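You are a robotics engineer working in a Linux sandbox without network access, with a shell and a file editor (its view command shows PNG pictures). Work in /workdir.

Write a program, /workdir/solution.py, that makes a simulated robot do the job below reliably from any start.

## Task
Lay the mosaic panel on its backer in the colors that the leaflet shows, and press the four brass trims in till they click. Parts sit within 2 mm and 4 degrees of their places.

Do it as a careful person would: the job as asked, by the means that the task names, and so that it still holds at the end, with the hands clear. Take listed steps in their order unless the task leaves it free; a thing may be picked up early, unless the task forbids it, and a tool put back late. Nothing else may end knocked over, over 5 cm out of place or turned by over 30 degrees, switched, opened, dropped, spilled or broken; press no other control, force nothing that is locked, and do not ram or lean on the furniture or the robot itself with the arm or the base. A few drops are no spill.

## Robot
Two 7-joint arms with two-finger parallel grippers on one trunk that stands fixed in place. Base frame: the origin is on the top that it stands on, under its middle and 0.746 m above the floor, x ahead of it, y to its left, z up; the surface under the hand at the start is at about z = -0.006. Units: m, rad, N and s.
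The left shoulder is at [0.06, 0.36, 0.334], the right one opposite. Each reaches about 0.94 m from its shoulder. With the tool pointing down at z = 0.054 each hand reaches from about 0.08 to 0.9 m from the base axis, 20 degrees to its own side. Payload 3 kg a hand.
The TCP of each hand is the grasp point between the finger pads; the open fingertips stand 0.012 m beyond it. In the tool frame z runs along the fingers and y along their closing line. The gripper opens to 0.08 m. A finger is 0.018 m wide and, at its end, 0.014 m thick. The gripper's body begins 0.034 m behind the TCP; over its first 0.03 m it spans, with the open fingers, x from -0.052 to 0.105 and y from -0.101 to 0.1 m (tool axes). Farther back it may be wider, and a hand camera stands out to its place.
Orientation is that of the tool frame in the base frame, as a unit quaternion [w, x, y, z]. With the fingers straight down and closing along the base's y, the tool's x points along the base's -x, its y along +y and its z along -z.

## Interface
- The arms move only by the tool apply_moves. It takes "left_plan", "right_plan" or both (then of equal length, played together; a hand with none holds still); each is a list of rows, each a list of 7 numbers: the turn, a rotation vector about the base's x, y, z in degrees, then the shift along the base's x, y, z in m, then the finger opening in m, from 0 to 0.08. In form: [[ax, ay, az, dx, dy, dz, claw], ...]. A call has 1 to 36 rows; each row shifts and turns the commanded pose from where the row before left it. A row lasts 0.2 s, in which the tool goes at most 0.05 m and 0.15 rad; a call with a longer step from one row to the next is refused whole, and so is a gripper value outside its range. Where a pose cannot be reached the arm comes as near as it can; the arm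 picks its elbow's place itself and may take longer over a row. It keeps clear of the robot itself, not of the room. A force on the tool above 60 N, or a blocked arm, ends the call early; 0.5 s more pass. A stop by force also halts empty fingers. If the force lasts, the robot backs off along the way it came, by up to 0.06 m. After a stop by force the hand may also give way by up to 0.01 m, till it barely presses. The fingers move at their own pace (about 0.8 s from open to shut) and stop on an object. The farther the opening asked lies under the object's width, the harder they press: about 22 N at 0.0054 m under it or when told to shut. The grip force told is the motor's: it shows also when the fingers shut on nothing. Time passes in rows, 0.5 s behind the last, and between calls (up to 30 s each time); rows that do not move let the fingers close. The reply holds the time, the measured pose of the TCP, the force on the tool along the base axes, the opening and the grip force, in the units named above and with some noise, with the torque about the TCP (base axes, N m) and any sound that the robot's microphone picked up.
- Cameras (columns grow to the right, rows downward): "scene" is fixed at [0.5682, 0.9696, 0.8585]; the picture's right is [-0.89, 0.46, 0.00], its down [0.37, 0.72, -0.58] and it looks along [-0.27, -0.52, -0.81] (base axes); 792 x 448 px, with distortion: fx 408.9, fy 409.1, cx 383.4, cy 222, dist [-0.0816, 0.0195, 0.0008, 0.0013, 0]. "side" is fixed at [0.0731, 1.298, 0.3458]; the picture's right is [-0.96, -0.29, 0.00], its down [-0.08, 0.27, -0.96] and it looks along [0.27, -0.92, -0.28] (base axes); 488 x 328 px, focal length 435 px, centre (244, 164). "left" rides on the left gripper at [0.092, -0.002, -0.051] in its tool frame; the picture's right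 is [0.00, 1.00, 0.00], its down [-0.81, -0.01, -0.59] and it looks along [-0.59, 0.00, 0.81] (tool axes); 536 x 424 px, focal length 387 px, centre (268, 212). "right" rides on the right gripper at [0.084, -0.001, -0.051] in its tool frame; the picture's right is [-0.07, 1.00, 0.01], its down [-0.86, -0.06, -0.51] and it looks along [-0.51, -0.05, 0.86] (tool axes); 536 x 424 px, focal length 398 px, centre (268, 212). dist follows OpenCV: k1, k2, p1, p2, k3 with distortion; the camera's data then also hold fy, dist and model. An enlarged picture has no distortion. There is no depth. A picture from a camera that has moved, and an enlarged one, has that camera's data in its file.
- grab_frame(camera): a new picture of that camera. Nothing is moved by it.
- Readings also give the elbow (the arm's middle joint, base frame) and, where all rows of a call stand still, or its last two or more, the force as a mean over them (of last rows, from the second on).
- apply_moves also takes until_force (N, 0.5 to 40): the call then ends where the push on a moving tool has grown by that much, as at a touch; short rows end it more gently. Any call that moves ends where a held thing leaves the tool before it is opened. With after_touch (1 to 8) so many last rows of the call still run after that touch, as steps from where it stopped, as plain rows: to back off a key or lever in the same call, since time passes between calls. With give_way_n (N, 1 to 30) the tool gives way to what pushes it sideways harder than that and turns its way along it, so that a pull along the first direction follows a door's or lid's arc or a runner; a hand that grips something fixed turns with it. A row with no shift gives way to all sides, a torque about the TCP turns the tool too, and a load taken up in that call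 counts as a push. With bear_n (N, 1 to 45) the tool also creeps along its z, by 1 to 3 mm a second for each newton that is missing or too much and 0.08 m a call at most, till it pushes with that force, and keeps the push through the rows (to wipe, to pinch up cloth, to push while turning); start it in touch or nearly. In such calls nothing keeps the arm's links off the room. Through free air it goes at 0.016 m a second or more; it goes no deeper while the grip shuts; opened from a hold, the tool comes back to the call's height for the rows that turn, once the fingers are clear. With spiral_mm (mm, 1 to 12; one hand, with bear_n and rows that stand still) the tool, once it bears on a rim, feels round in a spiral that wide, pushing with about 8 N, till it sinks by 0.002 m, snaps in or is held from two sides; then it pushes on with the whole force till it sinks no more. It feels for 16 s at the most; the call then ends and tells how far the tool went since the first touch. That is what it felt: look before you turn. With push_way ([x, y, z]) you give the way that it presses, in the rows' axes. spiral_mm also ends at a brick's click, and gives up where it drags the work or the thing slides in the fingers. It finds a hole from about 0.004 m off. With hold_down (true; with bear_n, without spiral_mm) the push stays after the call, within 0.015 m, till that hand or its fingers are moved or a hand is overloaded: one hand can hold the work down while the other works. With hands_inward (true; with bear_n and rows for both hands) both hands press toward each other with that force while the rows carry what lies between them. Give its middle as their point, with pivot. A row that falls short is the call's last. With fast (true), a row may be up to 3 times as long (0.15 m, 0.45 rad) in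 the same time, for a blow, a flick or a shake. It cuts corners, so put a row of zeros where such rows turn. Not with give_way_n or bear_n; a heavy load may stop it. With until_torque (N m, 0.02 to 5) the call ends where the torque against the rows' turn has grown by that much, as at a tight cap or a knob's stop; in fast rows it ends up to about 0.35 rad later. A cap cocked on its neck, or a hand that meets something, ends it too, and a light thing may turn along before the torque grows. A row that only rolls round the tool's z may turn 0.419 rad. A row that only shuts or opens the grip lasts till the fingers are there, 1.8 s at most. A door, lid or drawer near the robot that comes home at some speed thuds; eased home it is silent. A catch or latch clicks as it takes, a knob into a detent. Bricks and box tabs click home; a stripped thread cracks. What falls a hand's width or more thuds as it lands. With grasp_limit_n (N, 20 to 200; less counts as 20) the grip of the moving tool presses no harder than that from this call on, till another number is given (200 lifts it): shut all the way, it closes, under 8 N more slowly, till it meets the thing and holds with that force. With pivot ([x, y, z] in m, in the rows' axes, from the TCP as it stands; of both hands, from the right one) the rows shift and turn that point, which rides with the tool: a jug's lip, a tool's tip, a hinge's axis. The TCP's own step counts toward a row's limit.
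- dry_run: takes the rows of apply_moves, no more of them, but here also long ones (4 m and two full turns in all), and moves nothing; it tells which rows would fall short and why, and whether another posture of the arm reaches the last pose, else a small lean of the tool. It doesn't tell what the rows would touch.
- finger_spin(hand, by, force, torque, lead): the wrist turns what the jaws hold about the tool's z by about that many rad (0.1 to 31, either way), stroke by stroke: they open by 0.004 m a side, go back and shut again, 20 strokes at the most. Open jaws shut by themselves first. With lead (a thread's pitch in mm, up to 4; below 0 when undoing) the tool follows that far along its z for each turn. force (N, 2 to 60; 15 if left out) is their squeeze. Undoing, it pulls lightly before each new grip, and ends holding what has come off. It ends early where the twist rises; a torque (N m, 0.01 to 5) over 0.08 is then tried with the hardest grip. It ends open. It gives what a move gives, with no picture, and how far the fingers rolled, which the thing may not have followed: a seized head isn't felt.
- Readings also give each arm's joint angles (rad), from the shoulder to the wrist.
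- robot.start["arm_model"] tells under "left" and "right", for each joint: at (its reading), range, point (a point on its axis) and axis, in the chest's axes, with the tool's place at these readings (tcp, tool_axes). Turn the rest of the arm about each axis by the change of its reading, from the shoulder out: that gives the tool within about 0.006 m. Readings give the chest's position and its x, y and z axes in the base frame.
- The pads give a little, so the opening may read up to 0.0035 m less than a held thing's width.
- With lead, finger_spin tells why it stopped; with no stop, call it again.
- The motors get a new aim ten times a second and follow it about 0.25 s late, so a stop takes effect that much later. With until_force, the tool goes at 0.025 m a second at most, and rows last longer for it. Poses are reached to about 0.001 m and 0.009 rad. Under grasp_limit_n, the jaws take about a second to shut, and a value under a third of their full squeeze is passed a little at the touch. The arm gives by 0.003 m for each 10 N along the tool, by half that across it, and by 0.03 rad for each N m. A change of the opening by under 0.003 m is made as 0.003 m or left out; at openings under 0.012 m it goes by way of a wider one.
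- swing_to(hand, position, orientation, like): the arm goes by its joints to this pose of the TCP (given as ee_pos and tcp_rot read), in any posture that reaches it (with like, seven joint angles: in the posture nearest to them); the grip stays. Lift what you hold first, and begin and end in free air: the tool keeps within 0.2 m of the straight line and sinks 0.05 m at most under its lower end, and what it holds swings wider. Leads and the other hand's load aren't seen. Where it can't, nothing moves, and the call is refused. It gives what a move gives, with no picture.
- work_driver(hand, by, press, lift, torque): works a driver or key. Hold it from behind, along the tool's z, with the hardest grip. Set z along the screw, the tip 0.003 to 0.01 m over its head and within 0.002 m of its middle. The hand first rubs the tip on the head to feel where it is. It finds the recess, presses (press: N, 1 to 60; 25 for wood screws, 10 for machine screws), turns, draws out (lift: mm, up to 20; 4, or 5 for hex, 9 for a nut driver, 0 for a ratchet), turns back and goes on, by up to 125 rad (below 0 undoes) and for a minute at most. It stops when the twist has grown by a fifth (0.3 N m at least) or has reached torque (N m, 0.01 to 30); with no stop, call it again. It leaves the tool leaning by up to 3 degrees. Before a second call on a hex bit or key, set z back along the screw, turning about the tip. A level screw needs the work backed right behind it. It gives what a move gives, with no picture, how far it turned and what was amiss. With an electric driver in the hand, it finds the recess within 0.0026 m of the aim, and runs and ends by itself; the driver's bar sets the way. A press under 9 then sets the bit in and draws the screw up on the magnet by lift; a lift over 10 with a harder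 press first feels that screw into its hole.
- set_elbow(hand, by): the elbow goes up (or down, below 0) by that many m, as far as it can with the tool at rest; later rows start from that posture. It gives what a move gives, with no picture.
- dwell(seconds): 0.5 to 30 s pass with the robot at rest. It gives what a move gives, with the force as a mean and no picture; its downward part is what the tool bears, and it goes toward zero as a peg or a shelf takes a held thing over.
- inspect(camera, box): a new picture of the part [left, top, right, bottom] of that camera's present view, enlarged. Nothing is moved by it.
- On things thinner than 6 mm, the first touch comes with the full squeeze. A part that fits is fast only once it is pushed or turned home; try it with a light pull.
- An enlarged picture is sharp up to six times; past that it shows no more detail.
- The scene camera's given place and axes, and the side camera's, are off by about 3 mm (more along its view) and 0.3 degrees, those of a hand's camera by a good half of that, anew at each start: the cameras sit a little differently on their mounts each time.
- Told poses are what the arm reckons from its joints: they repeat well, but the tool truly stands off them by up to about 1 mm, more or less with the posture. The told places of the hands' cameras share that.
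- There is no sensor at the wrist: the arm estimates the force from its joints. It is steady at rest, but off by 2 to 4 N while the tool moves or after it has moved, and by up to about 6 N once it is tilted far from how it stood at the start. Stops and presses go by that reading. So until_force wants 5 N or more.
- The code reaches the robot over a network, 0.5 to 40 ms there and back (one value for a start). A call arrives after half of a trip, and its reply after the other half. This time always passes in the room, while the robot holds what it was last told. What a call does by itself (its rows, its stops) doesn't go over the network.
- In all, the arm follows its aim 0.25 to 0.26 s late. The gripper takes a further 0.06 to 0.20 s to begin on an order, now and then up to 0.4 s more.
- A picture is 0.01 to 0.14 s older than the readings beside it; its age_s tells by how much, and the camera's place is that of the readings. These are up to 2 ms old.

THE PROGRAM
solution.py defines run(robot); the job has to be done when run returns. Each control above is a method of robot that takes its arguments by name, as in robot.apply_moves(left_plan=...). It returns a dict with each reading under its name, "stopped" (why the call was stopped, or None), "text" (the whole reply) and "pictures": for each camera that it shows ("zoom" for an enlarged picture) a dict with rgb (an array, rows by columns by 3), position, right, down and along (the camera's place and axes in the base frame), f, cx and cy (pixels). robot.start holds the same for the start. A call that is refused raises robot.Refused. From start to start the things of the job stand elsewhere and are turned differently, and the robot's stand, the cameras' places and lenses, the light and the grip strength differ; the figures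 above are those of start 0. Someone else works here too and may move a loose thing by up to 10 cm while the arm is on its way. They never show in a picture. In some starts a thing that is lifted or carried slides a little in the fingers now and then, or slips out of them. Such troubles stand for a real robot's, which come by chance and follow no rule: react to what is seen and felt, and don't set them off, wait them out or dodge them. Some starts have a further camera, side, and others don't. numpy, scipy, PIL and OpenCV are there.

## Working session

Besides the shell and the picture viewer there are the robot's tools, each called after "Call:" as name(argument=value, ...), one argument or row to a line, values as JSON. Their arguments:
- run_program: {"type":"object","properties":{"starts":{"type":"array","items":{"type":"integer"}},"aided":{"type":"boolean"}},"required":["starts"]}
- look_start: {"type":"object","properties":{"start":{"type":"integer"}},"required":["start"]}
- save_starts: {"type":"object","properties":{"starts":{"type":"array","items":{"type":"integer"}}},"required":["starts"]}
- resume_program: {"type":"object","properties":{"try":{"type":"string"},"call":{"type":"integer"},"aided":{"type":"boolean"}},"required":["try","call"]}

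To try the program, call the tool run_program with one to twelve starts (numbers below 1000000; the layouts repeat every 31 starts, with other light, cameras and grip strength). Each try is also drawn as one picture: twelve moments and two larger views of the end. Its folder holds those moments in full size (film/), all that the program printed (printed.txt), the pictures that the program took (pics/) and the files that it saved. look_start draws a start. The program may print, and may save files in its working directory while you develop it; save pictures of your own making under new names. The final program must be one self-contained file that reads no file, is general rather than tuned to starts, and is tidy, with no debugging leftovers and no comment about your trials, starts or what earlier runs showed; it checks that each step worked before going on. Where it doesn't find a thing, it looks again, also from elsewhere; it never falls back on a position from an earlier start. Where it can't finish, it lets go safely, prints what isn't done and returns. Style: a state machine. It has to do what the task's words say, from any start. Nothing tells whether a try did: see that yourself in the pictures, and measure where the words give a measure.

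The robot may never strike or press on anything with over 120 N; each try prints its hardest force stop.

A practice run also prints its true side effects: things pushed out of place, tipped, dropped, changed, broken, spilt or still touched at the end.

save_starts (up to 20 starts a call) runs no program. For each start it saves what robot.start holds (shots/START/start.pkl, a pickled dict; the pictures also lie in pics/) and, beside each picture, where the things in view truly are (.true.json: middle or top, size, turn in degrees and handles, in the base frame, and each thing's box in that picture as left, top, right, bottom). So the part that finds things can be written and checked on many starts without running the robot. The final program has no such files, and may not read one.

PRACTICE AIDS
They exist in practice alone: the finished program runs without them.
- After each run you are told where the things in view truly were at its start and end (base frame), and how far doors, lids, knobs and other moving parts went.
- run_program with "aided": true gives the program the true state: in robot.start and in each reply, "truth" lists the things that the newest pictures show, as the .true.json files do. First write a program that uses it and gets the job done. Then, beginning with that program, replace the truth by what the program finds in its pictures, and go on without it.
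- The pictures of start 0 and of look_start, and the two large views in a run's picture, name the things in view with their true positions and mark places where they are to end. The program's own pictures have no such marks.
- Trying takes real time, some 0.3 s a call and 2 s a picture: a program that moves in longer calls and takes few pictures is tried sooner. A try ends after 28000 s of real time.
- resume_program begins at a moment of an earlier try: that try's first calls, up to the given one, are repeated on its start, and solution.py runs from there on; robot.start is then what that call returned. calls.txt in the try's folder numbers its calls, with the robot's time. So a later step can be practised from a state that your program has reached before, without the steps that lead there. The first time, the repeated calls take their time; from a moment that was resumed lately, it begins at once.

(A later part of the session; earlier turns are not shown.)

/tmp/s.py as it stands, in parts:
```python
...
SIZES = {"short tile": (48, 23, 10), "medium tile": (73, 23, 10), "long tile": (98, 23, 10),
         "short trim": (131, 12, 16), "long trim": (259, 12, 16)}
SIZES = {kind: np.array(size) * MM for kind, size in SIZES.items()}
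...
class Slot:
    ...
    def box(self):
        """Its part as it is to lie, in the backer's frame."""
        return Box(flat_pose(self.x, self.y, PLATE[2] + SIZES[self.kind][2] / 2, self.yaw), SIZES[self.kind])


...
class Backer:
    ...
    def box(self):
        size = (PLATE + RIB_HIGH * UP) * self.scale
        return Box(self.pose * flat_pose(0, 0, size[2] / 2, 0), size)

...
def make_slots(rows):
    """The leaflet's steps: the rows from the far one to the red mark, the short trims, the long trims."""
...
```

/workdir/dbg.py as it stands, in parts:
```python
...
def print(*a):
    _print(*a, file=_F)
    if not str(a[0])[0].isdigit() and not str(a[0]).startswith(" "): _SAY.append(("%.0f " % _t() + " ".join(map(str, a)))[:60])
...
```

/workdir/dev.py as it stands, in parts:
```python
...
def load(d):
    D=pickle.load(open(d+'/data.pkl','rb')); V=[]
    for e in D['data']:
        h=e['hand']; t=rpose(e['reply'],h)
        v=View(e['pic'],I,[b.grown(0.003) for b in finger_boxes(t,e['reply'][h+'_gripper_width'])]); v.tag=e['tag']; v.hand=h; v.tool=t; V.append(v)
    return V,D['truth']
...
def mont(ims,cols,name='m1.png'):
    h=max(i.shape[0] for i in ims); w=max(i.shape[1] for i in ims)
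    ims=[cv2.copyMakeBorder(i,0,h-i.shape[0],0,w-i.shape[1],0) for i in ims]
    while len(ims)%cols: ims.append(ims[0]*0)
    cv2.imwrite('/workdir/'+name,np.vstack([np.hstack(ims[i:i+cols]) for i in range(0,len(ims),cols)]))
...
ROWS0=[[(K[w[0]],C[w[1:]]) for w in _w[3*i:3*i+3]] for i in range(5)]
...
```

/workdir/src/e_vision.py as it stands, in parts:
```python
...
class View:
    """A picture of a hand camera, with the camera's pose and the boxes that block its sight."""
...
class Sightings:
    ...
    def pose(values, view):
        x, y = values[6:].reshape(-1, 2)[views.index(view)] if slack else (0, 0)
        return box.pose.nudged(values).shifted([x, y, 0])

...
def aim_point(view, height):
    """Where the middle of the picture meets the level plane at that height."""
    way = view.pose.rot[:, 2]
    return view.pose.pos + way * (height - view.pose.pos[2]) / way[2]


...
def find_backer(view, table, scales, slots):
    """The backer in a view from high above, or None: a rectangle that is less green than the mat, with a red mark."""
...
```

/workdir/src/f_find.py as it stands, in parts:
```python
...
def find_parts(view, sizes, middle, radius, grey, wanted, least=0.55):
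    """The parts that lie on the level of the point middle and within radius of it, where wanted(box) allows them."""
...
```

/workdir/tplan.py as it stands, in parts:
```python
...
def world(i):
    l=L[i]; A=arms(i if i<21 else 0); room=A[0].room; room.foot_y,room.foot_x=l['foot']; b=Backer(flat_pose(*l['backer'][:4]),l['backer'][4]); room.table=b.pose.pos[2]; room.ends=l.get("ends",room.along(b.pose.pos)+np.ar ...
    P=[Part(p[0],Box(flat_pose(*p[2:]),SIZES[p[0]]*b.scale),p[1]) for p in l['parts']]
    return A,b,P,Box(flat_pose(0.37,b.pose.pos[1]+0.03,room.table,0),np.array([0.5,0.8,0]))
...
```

```bash
cd /workdir; ls runs/051_start405 runs/051_start405/film | tr '\n' ' '; echo; grep -n -i "limit\|stop" runs/051_start416/calls.txt | grep -v "as much" | cut -c1-200 | head; sed -n 400,404p runs/051_start416/calls.txt | cut -c1-200; python - <<'E'
import cv2,glob
from dev import mont
F=sorted(glob.glob('runs/051_start405/pics/*.png'),key=lambda f:int(f.split('/')[-1].split('_')[0]))
print(len(F))
ims=[]
for f in F[112:160:3]:
    im=cv2.resize(cv2.imread(f),None,fx=.62,fy=.62,interpolation=cv2.INTER_AREA); cv2.putText(im,f.split('/')[-1][:-4],(5,20),0,.7,(0,255,255),2); ims.append(im)
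mont(ims,4)
E
```

```text
runs/051_start405: calls.txt film film.png pics printed.txt solution.py  runs/051_start405/film: 00_0s.png 01_100s.png 02_198s.png 03_476s.png 04_724s.png 05_1102s.png 06_1506s.png 07_2164s.png 08_2535s.png 09_3121s.png 10_3646s.png 11_4291s.png 
400 618.4 s grab_frame
401 619.7 s swing_to
402 622.3 s apply_moves
403 623.0 s apply_moves
404 624.0 s apply_moves
593
```

View /workdir/m1.png

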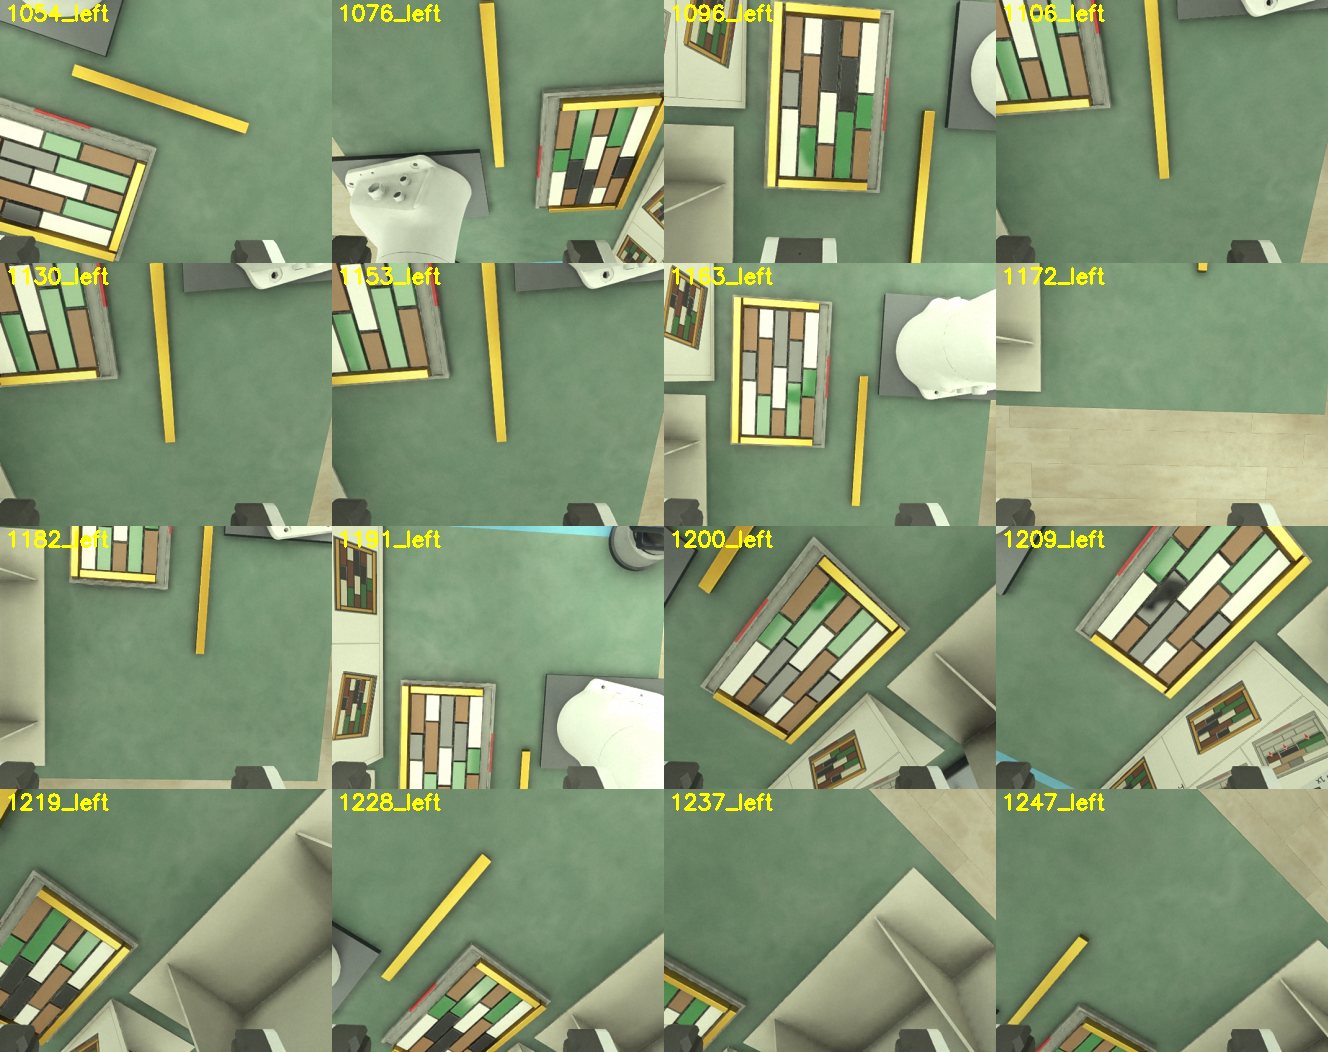

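```bash
cd /workdir && cat > t108.py <<'E'
from tplan import *
import json
def pic(run,n):
    f=glob.glob(f'runs/{run}/pics/{n}_*.png')[0]; d=json.load(open(f[:-3]+'json')); d['rgb']=cv2.imread(f)[...,::-1]; return View(d,I,[])
def nums(run): return sorted(int(f.split('/')[-1].split('_')[0]) for f in glob.glob(f'runs/{run}/pics/*.png'))
if __name__=='__main__':
    run='051_start405'; N=[n for n in nums(run) if 990<n<1165]; print(N)
    A,b,P,bench=world(2); S=make_slots(ROWS0)
    for s in S: s.filled=not(s.kind=='long trim' and s.y<0)
    z=b.pose.pos[2]
    b=find_backer(pic(run,1163),z,np.arange(0.84,1.17,0.015),S); print(b.pose.pos,b.scale)
    size=SIZES['long trim']*b.scale
    for n in N:
        v=pic(run,n); out=[]
        for sz in (size,size[[0,2,1]]):
            out+=[(f.box.pose.pos[:2].round(3).tolist(),round(np.degrees(f.box.pose.yaw)),round(sz[2]*1e3),round(f.score,2)) for f in find_parts(v,{'t':sz},np.array([0.2,0.57,z]),0.25,np.ones(3),lambda x:x.pose.pos[0]<0.26)]
        print(n,aim_point(v,z)[:2].round(2),out)
E
python t108.py
```

```text
[1006, 1009, 1012, 1028, 1031, 1035, 1051, 1054, 1057, 1071, 1076, 1079, 1083, 1096, 1100, 1103, 1106, 1123, 1126, 1130, 1146, 1149, 1153, 1157, 1160, 1163]
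[ 0.35    0.4183 -0.0093] 0.9967126444608594
1006 [0.17 0.5 ] [([0.187, 0.549], 90, 12, 1.84)]
1009 [0.23 0.56] [([0.189, 0.541], 90, 12, 1.96)]
1012 [0.19 0.59] [([0.193, 0.543], 90, 12, 1.96)]
1028 [0.17 0.5 ] [([0.187, 0.549], 90, 12, 1.92)]
1031 [0.23 0.56] [([0.191, 0.539], 90, 16, 1.27), ([0.189, 0.541], 90, 12, 1.96)]
1035 [0.19 0.59] [([0.194, 0.543], 90, 12, 1.95)]
1051 [0.17 0.5 ] [([0.188, 0.548], 90, 12, 1.91)]
1054 [0.23 0.56] [([0.19, 0.54], 90, 12, 1.96)]
1057 [0.19 0.59] [([0.194, 0.543], 90, 12, 1.95)]
1071 [0.34 0.46] []
1076 [0.19 0.49] []
1079 [0.23 0.51] [([0.184, 0.548], 91, 16, 1.25), ([0.185, 0.543], 90, 12, 1.88)]
1083 [0.19 0.59] []
1096 [0.34 0.46] []
1100 [0.19 0.5 ] [([0.186, 0.557], 90, 12, 1.64)]
1103 [0.23 0.51] [([0.185, 0.554], 90, 12, 1.86)]
1106 [0.19 0.6 ] []
1123 [0.16 0.5 ] [([0.188, 0.549], 90, 12, 1.87)]
1126 [0.23 0.5 ] [([0.185, 0.544], 90, 12, 1.82)]
1130 [0.19 0.59] []
1146 [0.16 0.5 ] [([0.188, 0.549], 90, 12, 1.87)]
1149 [0.23 0.5 ] [([0.185, 0.544], 90, 12, 1.87)]
1153 [0.19 0.59] []
1157 [0.26 0.15] []
1160 [0.26 0.3 ] []
1163 [0.26 0.45] [([0.194, 0.543], 90, 12, 1.95)]
```

```bash
cd /workdir && ls && cmp solution.py clean_051.py && wc -l src/*.py && cat build.sh && cat t108.py
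```

```text
am.py
build.sh
cal.pkl
clean_049.py
clean_051.py
dbg.py
dbg_side.py
dev.py
dims.py
dims2.py
dryq.pkl
ed.py
endm.py
ex1.py
ex10.py
ex11.py
ex12.py
ex2.py
ex3.py
ex4.py
ex5.py
ex6.py
ex7.py
ex8.py
ex9.py
good_042.py
lay.pkl
lg.sh
lib0.py
log.txt
m1.png
m2.png
mklay.py
mock.py
mont.py
o1.txt
o2.txt
o30.txt
o42.pkl
o59.pkl
o60_0.pkl
o60_1.pkl
o65.pkl
o67.pkl
o71.pkl
o76.pkl
o83.pkl
o83.txt
o90.pkl
o95.pkl
ov.py
ov0.png
ov1.png
ov2.png
ov2.py
ov3.png
pics
places.pkl
probe17.py
runs
shots
showd.py
solution.py
src
start0
t1.py
t10.py
t100.py
t101.py
t102.py
t103.py
t104.py
t105.py
t106.py
t107.py
t108.py
t11.py
t12.py
t13.py
t14.py
t15.py
t16.py
t17.py
t18.py
t19.py
t2.py
t20.py
t21.py
t22.py
t23.py
t24.py
t25.py
t26.py
t27.py
t28.py
t29.py
t3.py
t30.py
t31.py
t32.py
t33.py
t34.py
t35.py
t36.py
t37.py
t38.py
t39.py
t4.py
t40.py
t41.py
t42.py
t43.py
t44.py
t45.py
t46.py
t47.py
t48.py
t49.py
t5.py
t50.py
t51.py
t52.py
t53.py
t54.py
t55.py
t56.py
t57.py
t58.py
t59.py
t6.py
t60.py
t61.py
t62.py
t63.py
t64.py
t65.py
t66.py
t67.py
t68.py
t69.py
t7.py
t70.py
t71.py
t72.py
t73.py
t74.py
t75.py
t76.py
t77.py
t78.py
t79.py
t8.py
t80.py
t81.py
t82.py
t83.py
t84.py
t85.py
t86.py
t87.py
t88.py
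t89.py
t9.py
t90.py
t91.py
t92.py
t93.py
t94.py
t95.py
t96.py
t97.py
t98.py
t99.py
tdraw.py
tplan.py
ways.pkl
   153 src/a_base.py
   119 src/b_kin.py
   343 src/c_motion.py
   126 src/d_kit.py
   387 src/e_vision.py
   214 src/f_find.py
   348 src/g_plan.py
   563 src/h_job.py
  2253 total
#!/bin/bash
# usage: build.sh [drop rate] [stop]
cd /workdir; cat src/*.py dbg.py | sed "s/^_DROP = .*/_DROP = ${1:-0.0}/; s/^_STOP = .*/_STOP = ${2:-25}/; s/^_PUSH = .*/_PUSH = ${3:-0}/" > solution.py; python -c "import solution"; python -m pyflakes solution.py 2>/dev/null | head
from tplan import *
import json
def pic(run,n):
    f=glob.glob(f'runs/{run}/pics/{n}_*.png')[0]; d=json.load(open(f[:-3]+'json')); d['rgb']=cv2.imread(f)[...,::-1]; return View(d,I,[])
def nums(run): return sorted(int(f.split('/')[-1].split('_')[0]) for f in glob.glob(f'runs/{run}/pics/*.png'))
if __name__=='__main__':
    run='051_start405'; N=[n for n in nums(run) if 990<n<1165]; print(N)
    A,b,P,bench=world(2); S=make_slots(ROWS0)
    for s in S: s.filled=not(s.kind=='long trim' and s.y<0)
    z=b.pose.pos[2]
    b=find_backer(pic(run,1163),z,np.arange(0.84,1.17,0.015),S); print(b.pose.pos,b.scale)
    size=SIZES['long trim']*b.scale
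    for n in N:
        v=pic(run,n); out=[]
        for sz in (size,size[[0,2,1]]):
            out+=[(f.box.pose.pos[:2].round(3).tolist(),round(np.degrees(f.box.pose.yaw)),round(sz[2]*1e3),round(f.score,2)) for f in find_parts(v,{'t':sz},np.array([0.2,0.57,z]),0.25,np.ones(3),lambda x:x.pose.pos[0]<0.26)]
        print(n,aim_point(v,z)[:2].round(2),out)
```

```bash
cd /workdir && cat src/h_job.py
```

```text
# --------------------------------------------------------------------------
# The job
# --------------------------------------------------------------------------

STEEP = np.radians(-25)           # with this lean a hand's camera looks nearly straight down
GAUGE_VIEWS = ((90, 0, 0.24), (90, -25, 0.17), (180, 0, 0.26), (-90, 0, 0.16), (-90, -25, 0.27),
               (-135, 0, 0.3), (-110, 10, 0.24), (135, 0, 0.3))     # yaw, lean, distance
TILE_GRIP, TRIM_GRIP = 3.5 * MM, 4.5 * MM         # how far down its sides the fingers hold a part
FAIR_FIT, GOOD_FIT = 0.5, 0.67
MOST_SETBACKS, MOST_MOVES = 14, 40                # with no slot filled in between
MOST_TRIES = 5                                    # at a stray part that does not move


class Job:
    """The state machine. Each state is a method that returns the next state.

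    clear > find > scout > gauge > survey > choose, and from there:
        pick > place > seat or latch > choose         lays a tile or a trim
        pick > put > choose, or drag > choose         makes room
        fish > put, or shove                          rescues a part that has fallen onto something
        fish > tip_over, or fish > hand_over > put    rights a part that has fallen onto its side
        inspect > finish                              when all slots are filled
    A Setback in any state leads to let_go > regain > search > choose.
    """

    def __init__(self, robot):
        self.robot, self.room = robot, Room()
        self.arms = left, right = [Arm(robot, name, self.room) for name in HANDS]
        left.other, right.other = right, left
        self.backer = self.bench = self.mat_tint = self.move = None
        self.slots, self.parts = [], []
        self.suspect = []                         # places where a missing part may lie
        self.rescued = []                         # places where a stray part was tackled
        self.slid = 0.0                           # how far the robot has slid the backer across its rows
        self.least_fit = GOOD_FIT                 # asked of the backer, whose ribs show less as it fills
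        self.setbacks = self.moves = 0
        self.surveyed = self.inspected = False

    def run(self):
        state = self.clear
        while state:
            try:
                state = state()
            except (Setback, self.robot.Refused) as trouble:
                print(f"{state.__name__}: {trouble}")
                self.setbacks += 1
                state = self.let_go

    # Looking

    def look(self, point, distance, yaws, leans, arm=None, near=None):
        """A view of a point from the handiest of the given sides."""
        options = []
        for one, yaw, (rank, lean) in itertools.product([arm] if arm else self.arms, yaws, enumerate(leans)):
            for q, strain in zip(*one.vantage(np.asarray(point, float), distance, yaw, lean)):
                way = np.abs(q - one.joints).max() if near is None else 4 * np.abs(q - near).max()
                options.append((strain + 0.3 * way + 0.6 * rank, one, q))
        if not options:
            raise OutOfReach("no camera can be brought there")
        _, arm, q = min(options, key=lambda option: option[0])
        arm.go(q)
        return arm.snap()

    def look_closely(self, point, distance, *how):
        """A view from that distance or, where the hand has no room, from farther off."""
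        for far in (distance, distance + 0.07):
            with suppress(OutOfReach):
                return self.look(point, far, *how)
        return self.look(point, 0.45, *how)

    def scan(self, ys):
        """Views from high above along the table; after each setback they are taken from a little elsewhere."""
        dx, dy = 0.04 * np.sin(2.4 * self.setbacks), 0.08 * np.sin(1.3 * self.setbacks)
        for arm in self.arms:
            arm.set_fingers(FULL_OPEN)
        for y in ys:
            with suppress(OutOfReach):
                yield self.look([0.3 + dx, y + dy, self.room.table], 0.46, SIDEWAYS, [STEEP, 0])

    def circle(self, point, distance):
        """Views of a point from three sides."""
        for arm in self.arms:
            arm.set_fingers(FULL_OPEN)
        for yaw in np.radians([75, 180, -75]) + 0.4 * np.sin(2.4 * self.setbacks):
            with suppress(OutOfReach):
                yield self.look_closely(point, distance, yaw + np.radians([0, -30, 30]), [STEEP / 4, -STEEP / 3, STEEP])

    def grey(self, view):
        """How the backer's grey looks in a view."""
        return mat_colour(view, self.backer) / self.mat_tint

    def sizes(self, kinds):
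        return {kind: SIZES[kind] * self.backer.scale for kind in kinds}

    def open_slots(self):
        return [slot for slot in self.slots if not slot.filled]

    def planner(self):
        return Planner(self.arms, self.backer, self.slots, self.parts, self.bench)

    def plan(self, method, *args):
        """A move by one of the planner's methods, or None. The margin before the stands is given up only in need."""
        for leeway in (0, 5 * MM, 10 * MM):
            self.room.leeway = leeway
            if move := method(self.planner(), *args):
                return move
        self.room.leeway = 0.0
        return None

    def missing(self):
        """The kinds and colours of which fewer loose parts are known than are needed."""
        return list(Counter((slot.kind, slot.colour) for slot in self.open_slots())
                    - Counter((part.kind, part.colour) for part in self.parts))

    def track_backer(self):
        """Look at the whole backer and bring its pose up to date."""
        view = self.look(self.backer.box.pose.pos, 0.36, ALL_ROUND, [STEEP, 0])
        backer, score = follow_backer(view, self.backer, self.slots)
        if score < self.least_fit:
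            raise Setback("the backer is not where it was")
        self.backer, self.least_fit = backer, np.clip(score - 0.08, FAIR_FIT, GOOD_FIT)

    def track_part(self, part, arm, near):
        """Look at a part from close by and bring its pose up to date."""
        box = part.box
        leans = [*np.roll([STEEP, 0], self.setbacks + (part.kind in TILES)), -STEEP]
        distance = 0.09 + 1.2 * box.size[0] + 0.025 * (self.setbacks % 4)
        view = self.look_closely(box.pose.pos, distance, box.pose.yaw + ALL_ROUND, leans, arm, near)
        found = find_parts(view, {part.kind: box.size}, box.pose.pos - box.size[2] / 2 * UP, box.size[0] / 2 + 0.04,
                           self.grey(view), lambda other: np.linalg.norm(other.pose.pos - box.pose.pos) < 0.02, 0.45)
        if not found or unlikeness(found[0].tint, part.colour) > 0.35:
            raise Setback(f"the {part.colour} {part.kind} is not where it was")
        part.box, _ = fit_lying(view, found[0].box, (0, -3 * MM, 3 * MM))
        return float(np.abs(part.box.pose.pos - box.pose.pos).max())

    # States: getting to know the table

    def clear(self):
        """Lift both hands over the leaflet stands and take them aside."""
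        for arm in self.arms:
            arm.rise(max(0.0, 0.36 - arm.pose.pos[2]))
        for arm in self.arms:
            arm.park()
        return self.find

    def find(self):
        """Search the table for the backer, outward from its last place or from the middle."""
        first = self.backer.pose.pos[1] if self.backer else 0.05
        scales = [self.backer.scale] if self.bench else np.arange(0.84, 1.17, 0.015)
        for view in self.scan(first + 0.14 * np.array([0, -1, 1, 2, 3, -2, -3, 4, -4, 5, -5])):
            if backer := find_backer(view, self.room.table, scales, self.slots):
                self.backer = backer
                if self.bench:
                    self.least_fit = FAIR_FIT
                    self.track_backer()
                    return self.search
                self.mat_tint = mat_colour(view, backer) / view.usual_colour(backer.face())
                return self.scout
        raise Setback("the backer is nowhere to be seen")

    def scout(self):
        """See where the leaflet stands begin, and read the leaflet."""
        y = self.backer.pose.pos[1]
        views = list(self.scan(y + np.linspace(0.36, -0.36, 5)))
        self.room.foot_y, self.room.foot_x = find_stands(views, self.backer)
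        self.room.ends = find_ends(views, self.backer, self.room)
        readings = [rows for view in views for rows in read_leaflet(view)]
        for at in y + np.array([-0.2, -0.1, 0.1, 0.3, -0.4]):
            rows = max(readings, key=readings.count, default=None)
            if readings.count(rows) > 1:
                self.slots = make_slots(rows)
                return self.gauge
            readings += read_leaflet(self.look([self.room.foot(at), at, 0.05], 0.38, ALL_ROUND[3:6], [0]))
        raise Setback("the leaflet cannot be read")

    def gauge(self):
        """Measure the backer's size and height, and how the cameras truly sit on the hands."""
        first, second = sorted(self.arms, key=lambda arm: np.linalg.norm(arm.model.shoulder - self.backer.pose.pos))
        views = list(itertools.islice(self.gauge_views(first), 5))
        _, backer = calibrate(views, self.backer, (0.02, 0.02, 0.05, 0.03))
        crest = backer.to_world([0, ROW_PITCH / 2, PLATE[2] + RIB_HIGH])
        error = self.feel([first], crest, backer.pose.yaw + np.delete(ALL_ROUND, [0, 4]))
        if abs(error) > 5 * MM:
            raise Setback("the backer is not at the height at which it was seen")
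        first.mount, self.backer = calibrate(views, backer.changed([0, 0, error, 0, 0]), (0.02, 0.3 * MM, 0.05, 0.03))
        self.room.table = self.backer.pose.pos[2]
        views = list(itertools.islice(self.gauge_views(second), 5))
        if len(views) > 2:
            second.mount, _ = calibrate(views, self.backer, (0.7 * MM, 0.5 * MM, 0.003, 0.001))
        self.bench = Box(flat_pose(0.37, self.backer.pose.pos[1] + 0.03, self.room.table, 0), np.array([0.5, 0.8, 0]))
        return self.survey

    def gauge_views(self, arm):
        """One arm's views of the backer from many sides; where its middle is too far off, of its nearer end."""
        middle = self.backer.box.pose.pos
        nearer = np.array([0, np.sign(arm.model.shoulder[1] - middle[1]), 0])
        for yaw, lean, distance in GAUGE_VIEWS:
            for by in (0, 0.06, 0.12):
                with suppress(OutOfReach):
                    yield self.look(middle + by * nearer, distance, np.radians([yaw]), np.radians([lean]), arm)
                    break

    def feel(self, arms, point, yaws):
        """Touch down on a point with the shut fingers; gives how much higher than the point they stop."""
        poses = [tool_pose(point + TIP * UP, yaw) for yaw in yaws]
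        options = [(strain + 0.3 * np.abs(q - arm.joints).max(), arm, q) for arm in arms for pose in poses
                   for q, strain in zip(*arm.postures([pose, pose.raised(HOVER)]))]
        if not options:
            raise OutOfReach("the hand has no room there")
        _, arm, q = min(options, key=lambda option: option[0])
        arm.set_fingers(0)
        arm.go(q)
        height = arm.touch(point[2] - 15 * MM)
        arm.rise(0.04)
        return height - point[2]

    def survey(self):
        """Find a loose part on the table for each open slot."""
        slots, backer, table, y = self.open_slots(), self.backer, self.room.table, self.bench.pose.pos[1]
        sizes = self.sizes({slot.kind for slot in slots})

        def on_table(box):
            return (box.gap(backer.box) > -4 * MM and self.room.stand_gap(box) > -0.015
                    and self.room.inside(box.pose.pos) > -0.06)

        sightings = []
        for stations in (np.linspace(-0.39, 0.36, 6), np.linspace(0.44, -0.46, 7)):
            for view in self.scan(y + stations):
                sightings += find_parts(view, sizes, aim_point(view, table), 0.33, self.grey(view), on_table)
            self.parts = merge_parts(sightings, slots)
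            if not self.missing():
                break
        self.surveyed = True
        beside = [[dx, dy, 0] for dy in (0.2, 0.36, -0.25, -0.4) for dx in (0.04, -0.14)]
        self.suspect = [*backer.to_world([[-0.06, 0, 0], [0.06, 0, 0]]), *self.bench.pose.to_world(beside)]
        return self.search

    def search(self):
        """Look closely at the next suspect place for parts that are missing."""
        missing = self.missing()
        if not missing or not self.suspect:
            return self.choose
        place, sizes = np.append(self.suspect.pop(0)[:2], self.room.table), self.sizes(SIZES)
        radius = 0.1 + max(sizes[kind][0] for kind, _ in missing) / 2
        views = list(self.circle(place, 0.12 + radius))
        for kind, colour in missing if len(views) > 1 else []:
            seats = [self.backer.seat(slot) for slot in self.open_slots() if (slot.kind, slot.colour) == (kind, colour)]
            box, score = find_stray(views, list(map(self.grey, views)), sizes[kind], colour, place, radius,
                                    seats, self.may_lie)
            if score > 0.62:
                self.parts.append(fallen_part(kind, colour, box, self.room.table))
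        return self.search

    def may_lie(self, box, slack):
        """Whether a missing part can lie like this."""
        solids = [self.backer.box.shifted(-RIB_HIGH * UP), *self.backer.laid(self.slots)]
        solids += [part.box for part in self.parts]
        return (self.room.stand_gap(box) > -0.015 and self.tries_at(box) < MOST_TRIES
                and can_rest(box, solids, self.room.table, slack))

    def tries_at(self, box):
        return sum(np.linalg.norm(place - box.pose.pos) < 5 * MM for place in self.rescued)

    def choose(self):
        """Decide on the next move: the leaflet's steps go in their order, then the backer goes back to its place."""
        slots = [slot for slot in self.open_slots() if slot.step == self.open_slots()[0].step]
        self.move, self.moves = None, self.moves + 1
        if self.moves > MOST_MOVES:
            return self.finish
        for part in self.parts:
            if part.stray:
                self.move = self.plan(Planner.rescue, part, slots, self.tries_at(part.box))
                self.rescued.append(part.box.pose.pos)
                if not self.move:
                    self.parts.remove(part)
                    raise Setback(f"the fallen {part.kind} is out of reach")
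                return self.shove if self.move.drags else self.fish
        if slots and not self.surveyed and (self.missing() or self.setbacks > 1):
            return self.survey
        if slots:
            self.move = self.plan(Planner.next_move, slots)
            if not self.move:
                raise Setback("there is no room to get at the next part or its place")
        elif abs(self.slid) > 0.018:
            self.move = next(filter(None, map(self.planner().haul, np.array([-0.85, -0.6, -0.4]) * self.slid)), None)
        if not self.move:
            return self.finish if self.inspected else self.inspect
        return self.drag if self.move.drags else self.pick

    # States: moving things

    def pick(self):
        """Grip the chosen part and lift it."""
        move, arm, part = self.move, self.move.arm, self.move.part
        planned = part.box
        arm.set_fingers(grip_span(planned, move.grip) + 2 * PLAY)
        if self.track_part(part, arm, move.start) > 4 * MM:
            return self.choose
        box = part.box = min(half_turns(part.box), key=lambda way: abs(wrap(way.pose.yaw - planned.pose.yaw)))
        arm.aim((box.pose * move.grip).raised(HOVER), move.start)
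        floor = arm.touch(box.bottom - 6 * MM)
        if floor > box.bottom + 3 * MM + FINGER_WIDE / 2 * np.sin(move.grip.tilt):
            raise Setback("something lies under the fingers")
        box = box.shifted((floor - box.bottom) * UP) if move.slot else box
        depth = TILE_GRIP if part.kind in TILES else TRIM_GRIP
        arm.rise_to(box.top - depth if move.slot else floor + 2 * MM)
        self.lift(box)
        self.check_grip()
        return self.place if move.slot else self.put

    def fish(self):
        """Grip a stray part as deeply as the things round it allow, and lift it."""
        move, arm, box = self.move, self.move.arm, self.move.part.box
        arm.set_fingers(grip_span(box, move.grip) + 3 * PLAY)
        arm.aim((box.pose * move.grip).raised(HOVER), move.start)
        if arm.sink(arm.tip - HOVER - (5 if move.tips else 9) * MM):
            arm.rise_to(arm.tip + 0.7 * MM)
        self.lift(box)
        if not arm.holds:
            raise Setback(f"the {move.part.kind} was not caught")
        return self.hand_over if move.then else self.tip_over if move.tips else self.put

    def hand_over(self):
        """Pass the held trim to the other hand."""
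        give, take = self.move, self.move.then
        giver, taker, box = give.arm, take.arm, take.part.box
        giver.aim(give.goal.pose * giver.load.pose.inverse(), give.end)
        self.check_grip()
        taker.set_fingers(0.035)
        taker.travel(taker.posture(box.pose * take.grip * STAND_OFF, take.start))
        taker.advance(0.75 * box.size[2] - STAND_OFF.pos[2])
        taker.set_fingers(0)
        giver.release()
        giver.advance(-0.07)
        self.move, taker.load = take, Box(taker.pose.inverse() * box.pose, box.size)
        self.check_grip()
        return self.hand_over if take.then else self.put

    def tip_over(self):
        """Stand the held tile on its edge, lean it over and let it fall onto its face."""
        move, arm, goal = self.move, self.move.arm, self.move.goal
        arm.set_down(goal, move.end)
        arm.rise_to(arm.tip + 2 * MM)
        arm.roll(-TIPPING * goal.pose.rot[:, 0], goal.pose.to_world(goal.size * [0, 0.5, -0.5]))
        arm.release()
        arm.advance(-0.07)
        self.suspect = [goal.pose.pos]
        return self.search

    def lift(self, box):
        arm = self.move.arm
        arm.set_fingers(0)
        arm.load = Box(Pose(arm.pose.to_local(box.pose.pos) * [1, 0, 1], self.move.grip.rot.T), box.size)
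        self.parts.remove(self.move.part)
        arm.rise(arm.passing_height + 6 * MM - box.bottom)

    def check_grip(self):
        if not -4 * MM < self.move.arm.width - grip_span(self.move.goal, self.move.grip) < 1.5 * MM:
            raise Setback(f"the {self.move.part.kind} is not held as it should be")

    def put(self):
        """Set the held part down at its new place on the table."""
        move = self.move
        move.arm.set_down(move.goal, move.end)
        move.arm.release()
        move.arm.rise(0.05)
        if move.part.stray:
            self.suspect = [move.goal.pose.pos]
            return self.search
        self.parts.append(replace(move.part, box=move.goal))
        return self.choose

    def drag(self):
        """Slide a part or the backer over the mat under the fingertips."""
        move, part = self.move, self.move.part
        planned, goal = (part or self.backer).box.pose.pos, move.goal.pose.pos
        box = self.track(move.start)
        if np.linalg.norm(box.pose.pos - planned) > 4 * MM:
            return self.choose
        self.slide(box, min(30, 8 + 4 * self.setbacks) if part else 8)
        if part:
            part.box = move.goal
        else:
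            self.backer = Backer(self.backer.pose.shifted(goal - box.pose.pos), self.backer.scale)
            self.slid += (goal - box.pose.pos) @ box.pose.rot[:, 1]
        for pushed in self.planner().blockers(part, [move.goal]):
            self.parts.remove(pushed)
            self.surveyed = False
        move.arm.set_fingers(FULL_OPEN)
        after = self.track(move.end).pose.pos
        self.slid += 0 if part else (after - goal) @ box.pose.rot[:, 1]
        if np.linalg.norm(after - box.pose.pos) < 4 * MM:
            raise Setback("it would not slide")
        return self.choose

    def shove(self):
        """Slide a stray part into its seat, or else to where it may be easier to grip."""
        move = self.move
        self.parts.remove(move.part)
        self.slide(move.part.box.levelled(), 6)
        if move.slot:
            return self.seat if move.slot.kind in TILES else self.latch
        self.suspect = [move.goal.pose.pos]
        return self.regain

    def slide(self, box, force):
        """Bear on a thing and take it to the goal; slowly where a rib or a trim may be met."""
        move, arm = self.move, self.move.arm
        way = (move.goal.pose.pos - box.pose.pos) * [1, 1, 0]
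        speed = 0.035 if move.part and not move.part.stray else 0.013
        arm.set_fingers(move.opening)
        arm.aim((Pose(box.pose.pos, move.goal.pose.rot) * move.grip).raised(HOVER), move.start)
        arm.touch(box.top - 8 * MM)
        jammed = arm.play(arm.rows() * 3 + arm.rows(way, speed), bear_n=force)
        arm.rise(0.012 if move.slot else 0.05)
        if jammed:
            raise Setback("it would not slide")

    def track(self, near):
        """The box of the thing that is being moved, as it is seen now."""
        if self.move.part:
            self.track_part(self.move.part, self.move.arm, near)
        else:
            self.track_backer()
        return (self.move.part or self.backer).box

    def place(self):
        """Bring the held part over its slot, line it up by sight and let it down."""
        move, arm, slot = self.move, self.move.arm, self.move.slot
        arm.bring(move.goal, move.end)
        view = arm.snap()
        self.check_grip()
        held, held_score = fit_held(view, Box(arm.pose * arm.load.pose, arm.load.size))
        if held_score < 0.4:
            raise Setback(f"the {slot.kind} has shifted in the fingers")
        backer, score = locate_backer(view, self.backer, self.slots, [held.grown(MM)])
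        if score < 0.7 - 0.03 * min(self.setbacks, 4):
            raise Setback("the backer is not where it was")
        self.backer = Backer(flat_pose(*backer.pose.pos[:2], self.room.table, backer.pose.yaw), backer.scale)
        seat = self.backer.seat(slot)
        level = arm.tip - (held.bottom - seat.bottom)
        arm.aim(tool_pose(arm.pose.pos + (seat.pose.pos - held.pose.pos) * [1, 1, 0],
                          arm.pose.yaw + wrap(seat.pose.yaw - arm.pose.yaw, np.pi)), arm.joints)
        lack = arm.touch(level - 7 * MM) - level
        self.check_grip()
        if lack > (6.5 * MM if slot.kind in TILES else 3 * MM):
            raise Setback(f"the {slot.kind} does not go down into its place")
        if slot.kind in TILES:
            arm.rise_to(arm.tip + 1.2 * MM)
        arm.release()
        return self.seat if slot.kind in TILES else self.latch

    def seat(self):
        """Wipe over the tile, which pushes a raised edge in, and feel whether it lies flush."""
        arm, slot = self.move.arm, self.move.slot
        top = self.backer.seat(slot).top
        arm.rise_to(max(arm.tip, top + 1.3 * MM))
        arm.set_fingers(0)
        if arm.holds:
            raise Setback(f"the {slot} stands proud")
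        arm.rise(4 * MM)
        if arm.touch(top - 4 * MM) > top + 1.5 * MM:
            raise Setback(f"the {slot} does not lie flush")
        return self.done_with(slot)

    def latch(self):
        """Press on the trim, ever harder, till it has clicked. One that lies flush and stays silent is upside down."""
        arm, slot = self.move.arm, self.move.slot
        seat = self.backer.seat(slot)
        arm.rise(seat.top + 7 * MM - arm.tip)
        arm.set_fingers(0)
        arm.touch(seat.top - 3.5 * MM)
        latched = sum(other.filled and other.kind not in TILES for other in self.slots)
        for force in (14, 28, 40, 47, 52, 53):
            arm.press(force)
            if arm.tip < seat.top + 1.8 * MM and arm.clicks + arm.other.clicks > latched:
                return self.done_with(slot)
        if arm.tip < seat.top + MM:
            self.parts.append(Part(slot.kind, seat, slot.colour, stray=True, upside_down=True))
        raise Setback(f"the {slot} has not clicked")

    def done_with(self, slot):
        slot.filled = True
        self.setbacks = self.moves = 0
        self.rescued.clear()
        self.move.arm.rise(0.045)
        return self.choose

    # States: ending

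    def inspect(self):
        """Compare the finished panel with the leaflet from three sides; a slot that looks wrong is taken up again."""
        self.track_backer()
        views = list(self.circle(self.backer.box.pose.pos, 0.34))
        for slot in self.slots:
            if slot.kind in TILES:
                slot.filled = self.holds_its_tile(slot, views)
        self.inspected = True
        self.suspect = [self.backer.seat(slot).pose.pos for slot in self.open_slots()]
        return self.search if self.suspect else self.finish

    def holds_its_tile(self, slot, views):
        """Whether a slot shows its colour. Gloss can make a tile look like the bare backer; then it is felt for."""
        seat = self.backer.seat(slot)
        tints = [seen / self.grey(view) for view in views if (seen := top_colour(view, seat)) is not None]
        shown = [colour for colour in INKS if any(is_colour(tint, colour) for tint in tints)]
        if {slot.colour, "brown", "green"}.intersection(shown):
            return slot.colour in shown
        return abs(self.feel(self.arms, np.append(seat.pose.pos[:2], seat.top), seat.pose.yaw + SIDEWAYS)) < 2 * MM

    def let_go(self):
        """After a setback: put down what is held and lift the hands."""
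        for arm in self.arms:
            if arm.load and arm.holds:
                self.unload(arm)
            with suppress(Setback, self.robot.Refused):
                arm.release()
                arm.rise(max(0.0, self.room.table + 0.07 - arm.tip))
        move, self.move, self.surveyed = self.move, None, False
        if move and move.part in self.parts:
            self.parts.remove(move.part)
            self.suspect = [move.part.box.pose.pos]
        elif move:
            self.suspect = [move.arm.pose.pos]
        if self.setbacks >= MOST_SETBACKS:
            return self.finish
        return self.regain if self.bench else self.find

    def unload(self, arm):
        """Bring a held part down on a free spot or, if none can be reached, on whatever lies under it."""
        for goal, like in itertools.islice(self.planner().resting_places(arm), 0, 60, 15):
            with suppress(Setback, self.robot.Refused):
                arm.rise(max(0.0, arm.passing_height + 0.02 - arm.tip))
                if arm.holds:
                    arm.set_down(goal, like)
                return
        with suppress(Setback, self.robot.Refused):
            arm.roll(np.cross(UP, arm.pose.rot[:, 2]), arm.pose.pos)
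            arm.sink(self.room.table)

    def regain(self):
        """See whether the backer is still in its place."""
        try:
            self.track_backer()
        except Setback:
            self.setbacks += 1
            return self.find if self.setbacks < MOST_SETBACKS else self.finish
        return self.search

    def finish(self):
        for arm in self.arms:
            with suppress(Setback, self.robot.Refused):
                arm.park()
        if not self.slots:
            print("Not done: the whole panel")
        elif self.open_slots() or not self.inspected:
            print("Not done:", ", ".join(map(str, self.open_slots())) or "the last check")
        else:
            print("The mosaic is laid and all four trims have clicked.")


def run(robot):
    Job(robot).run()
```

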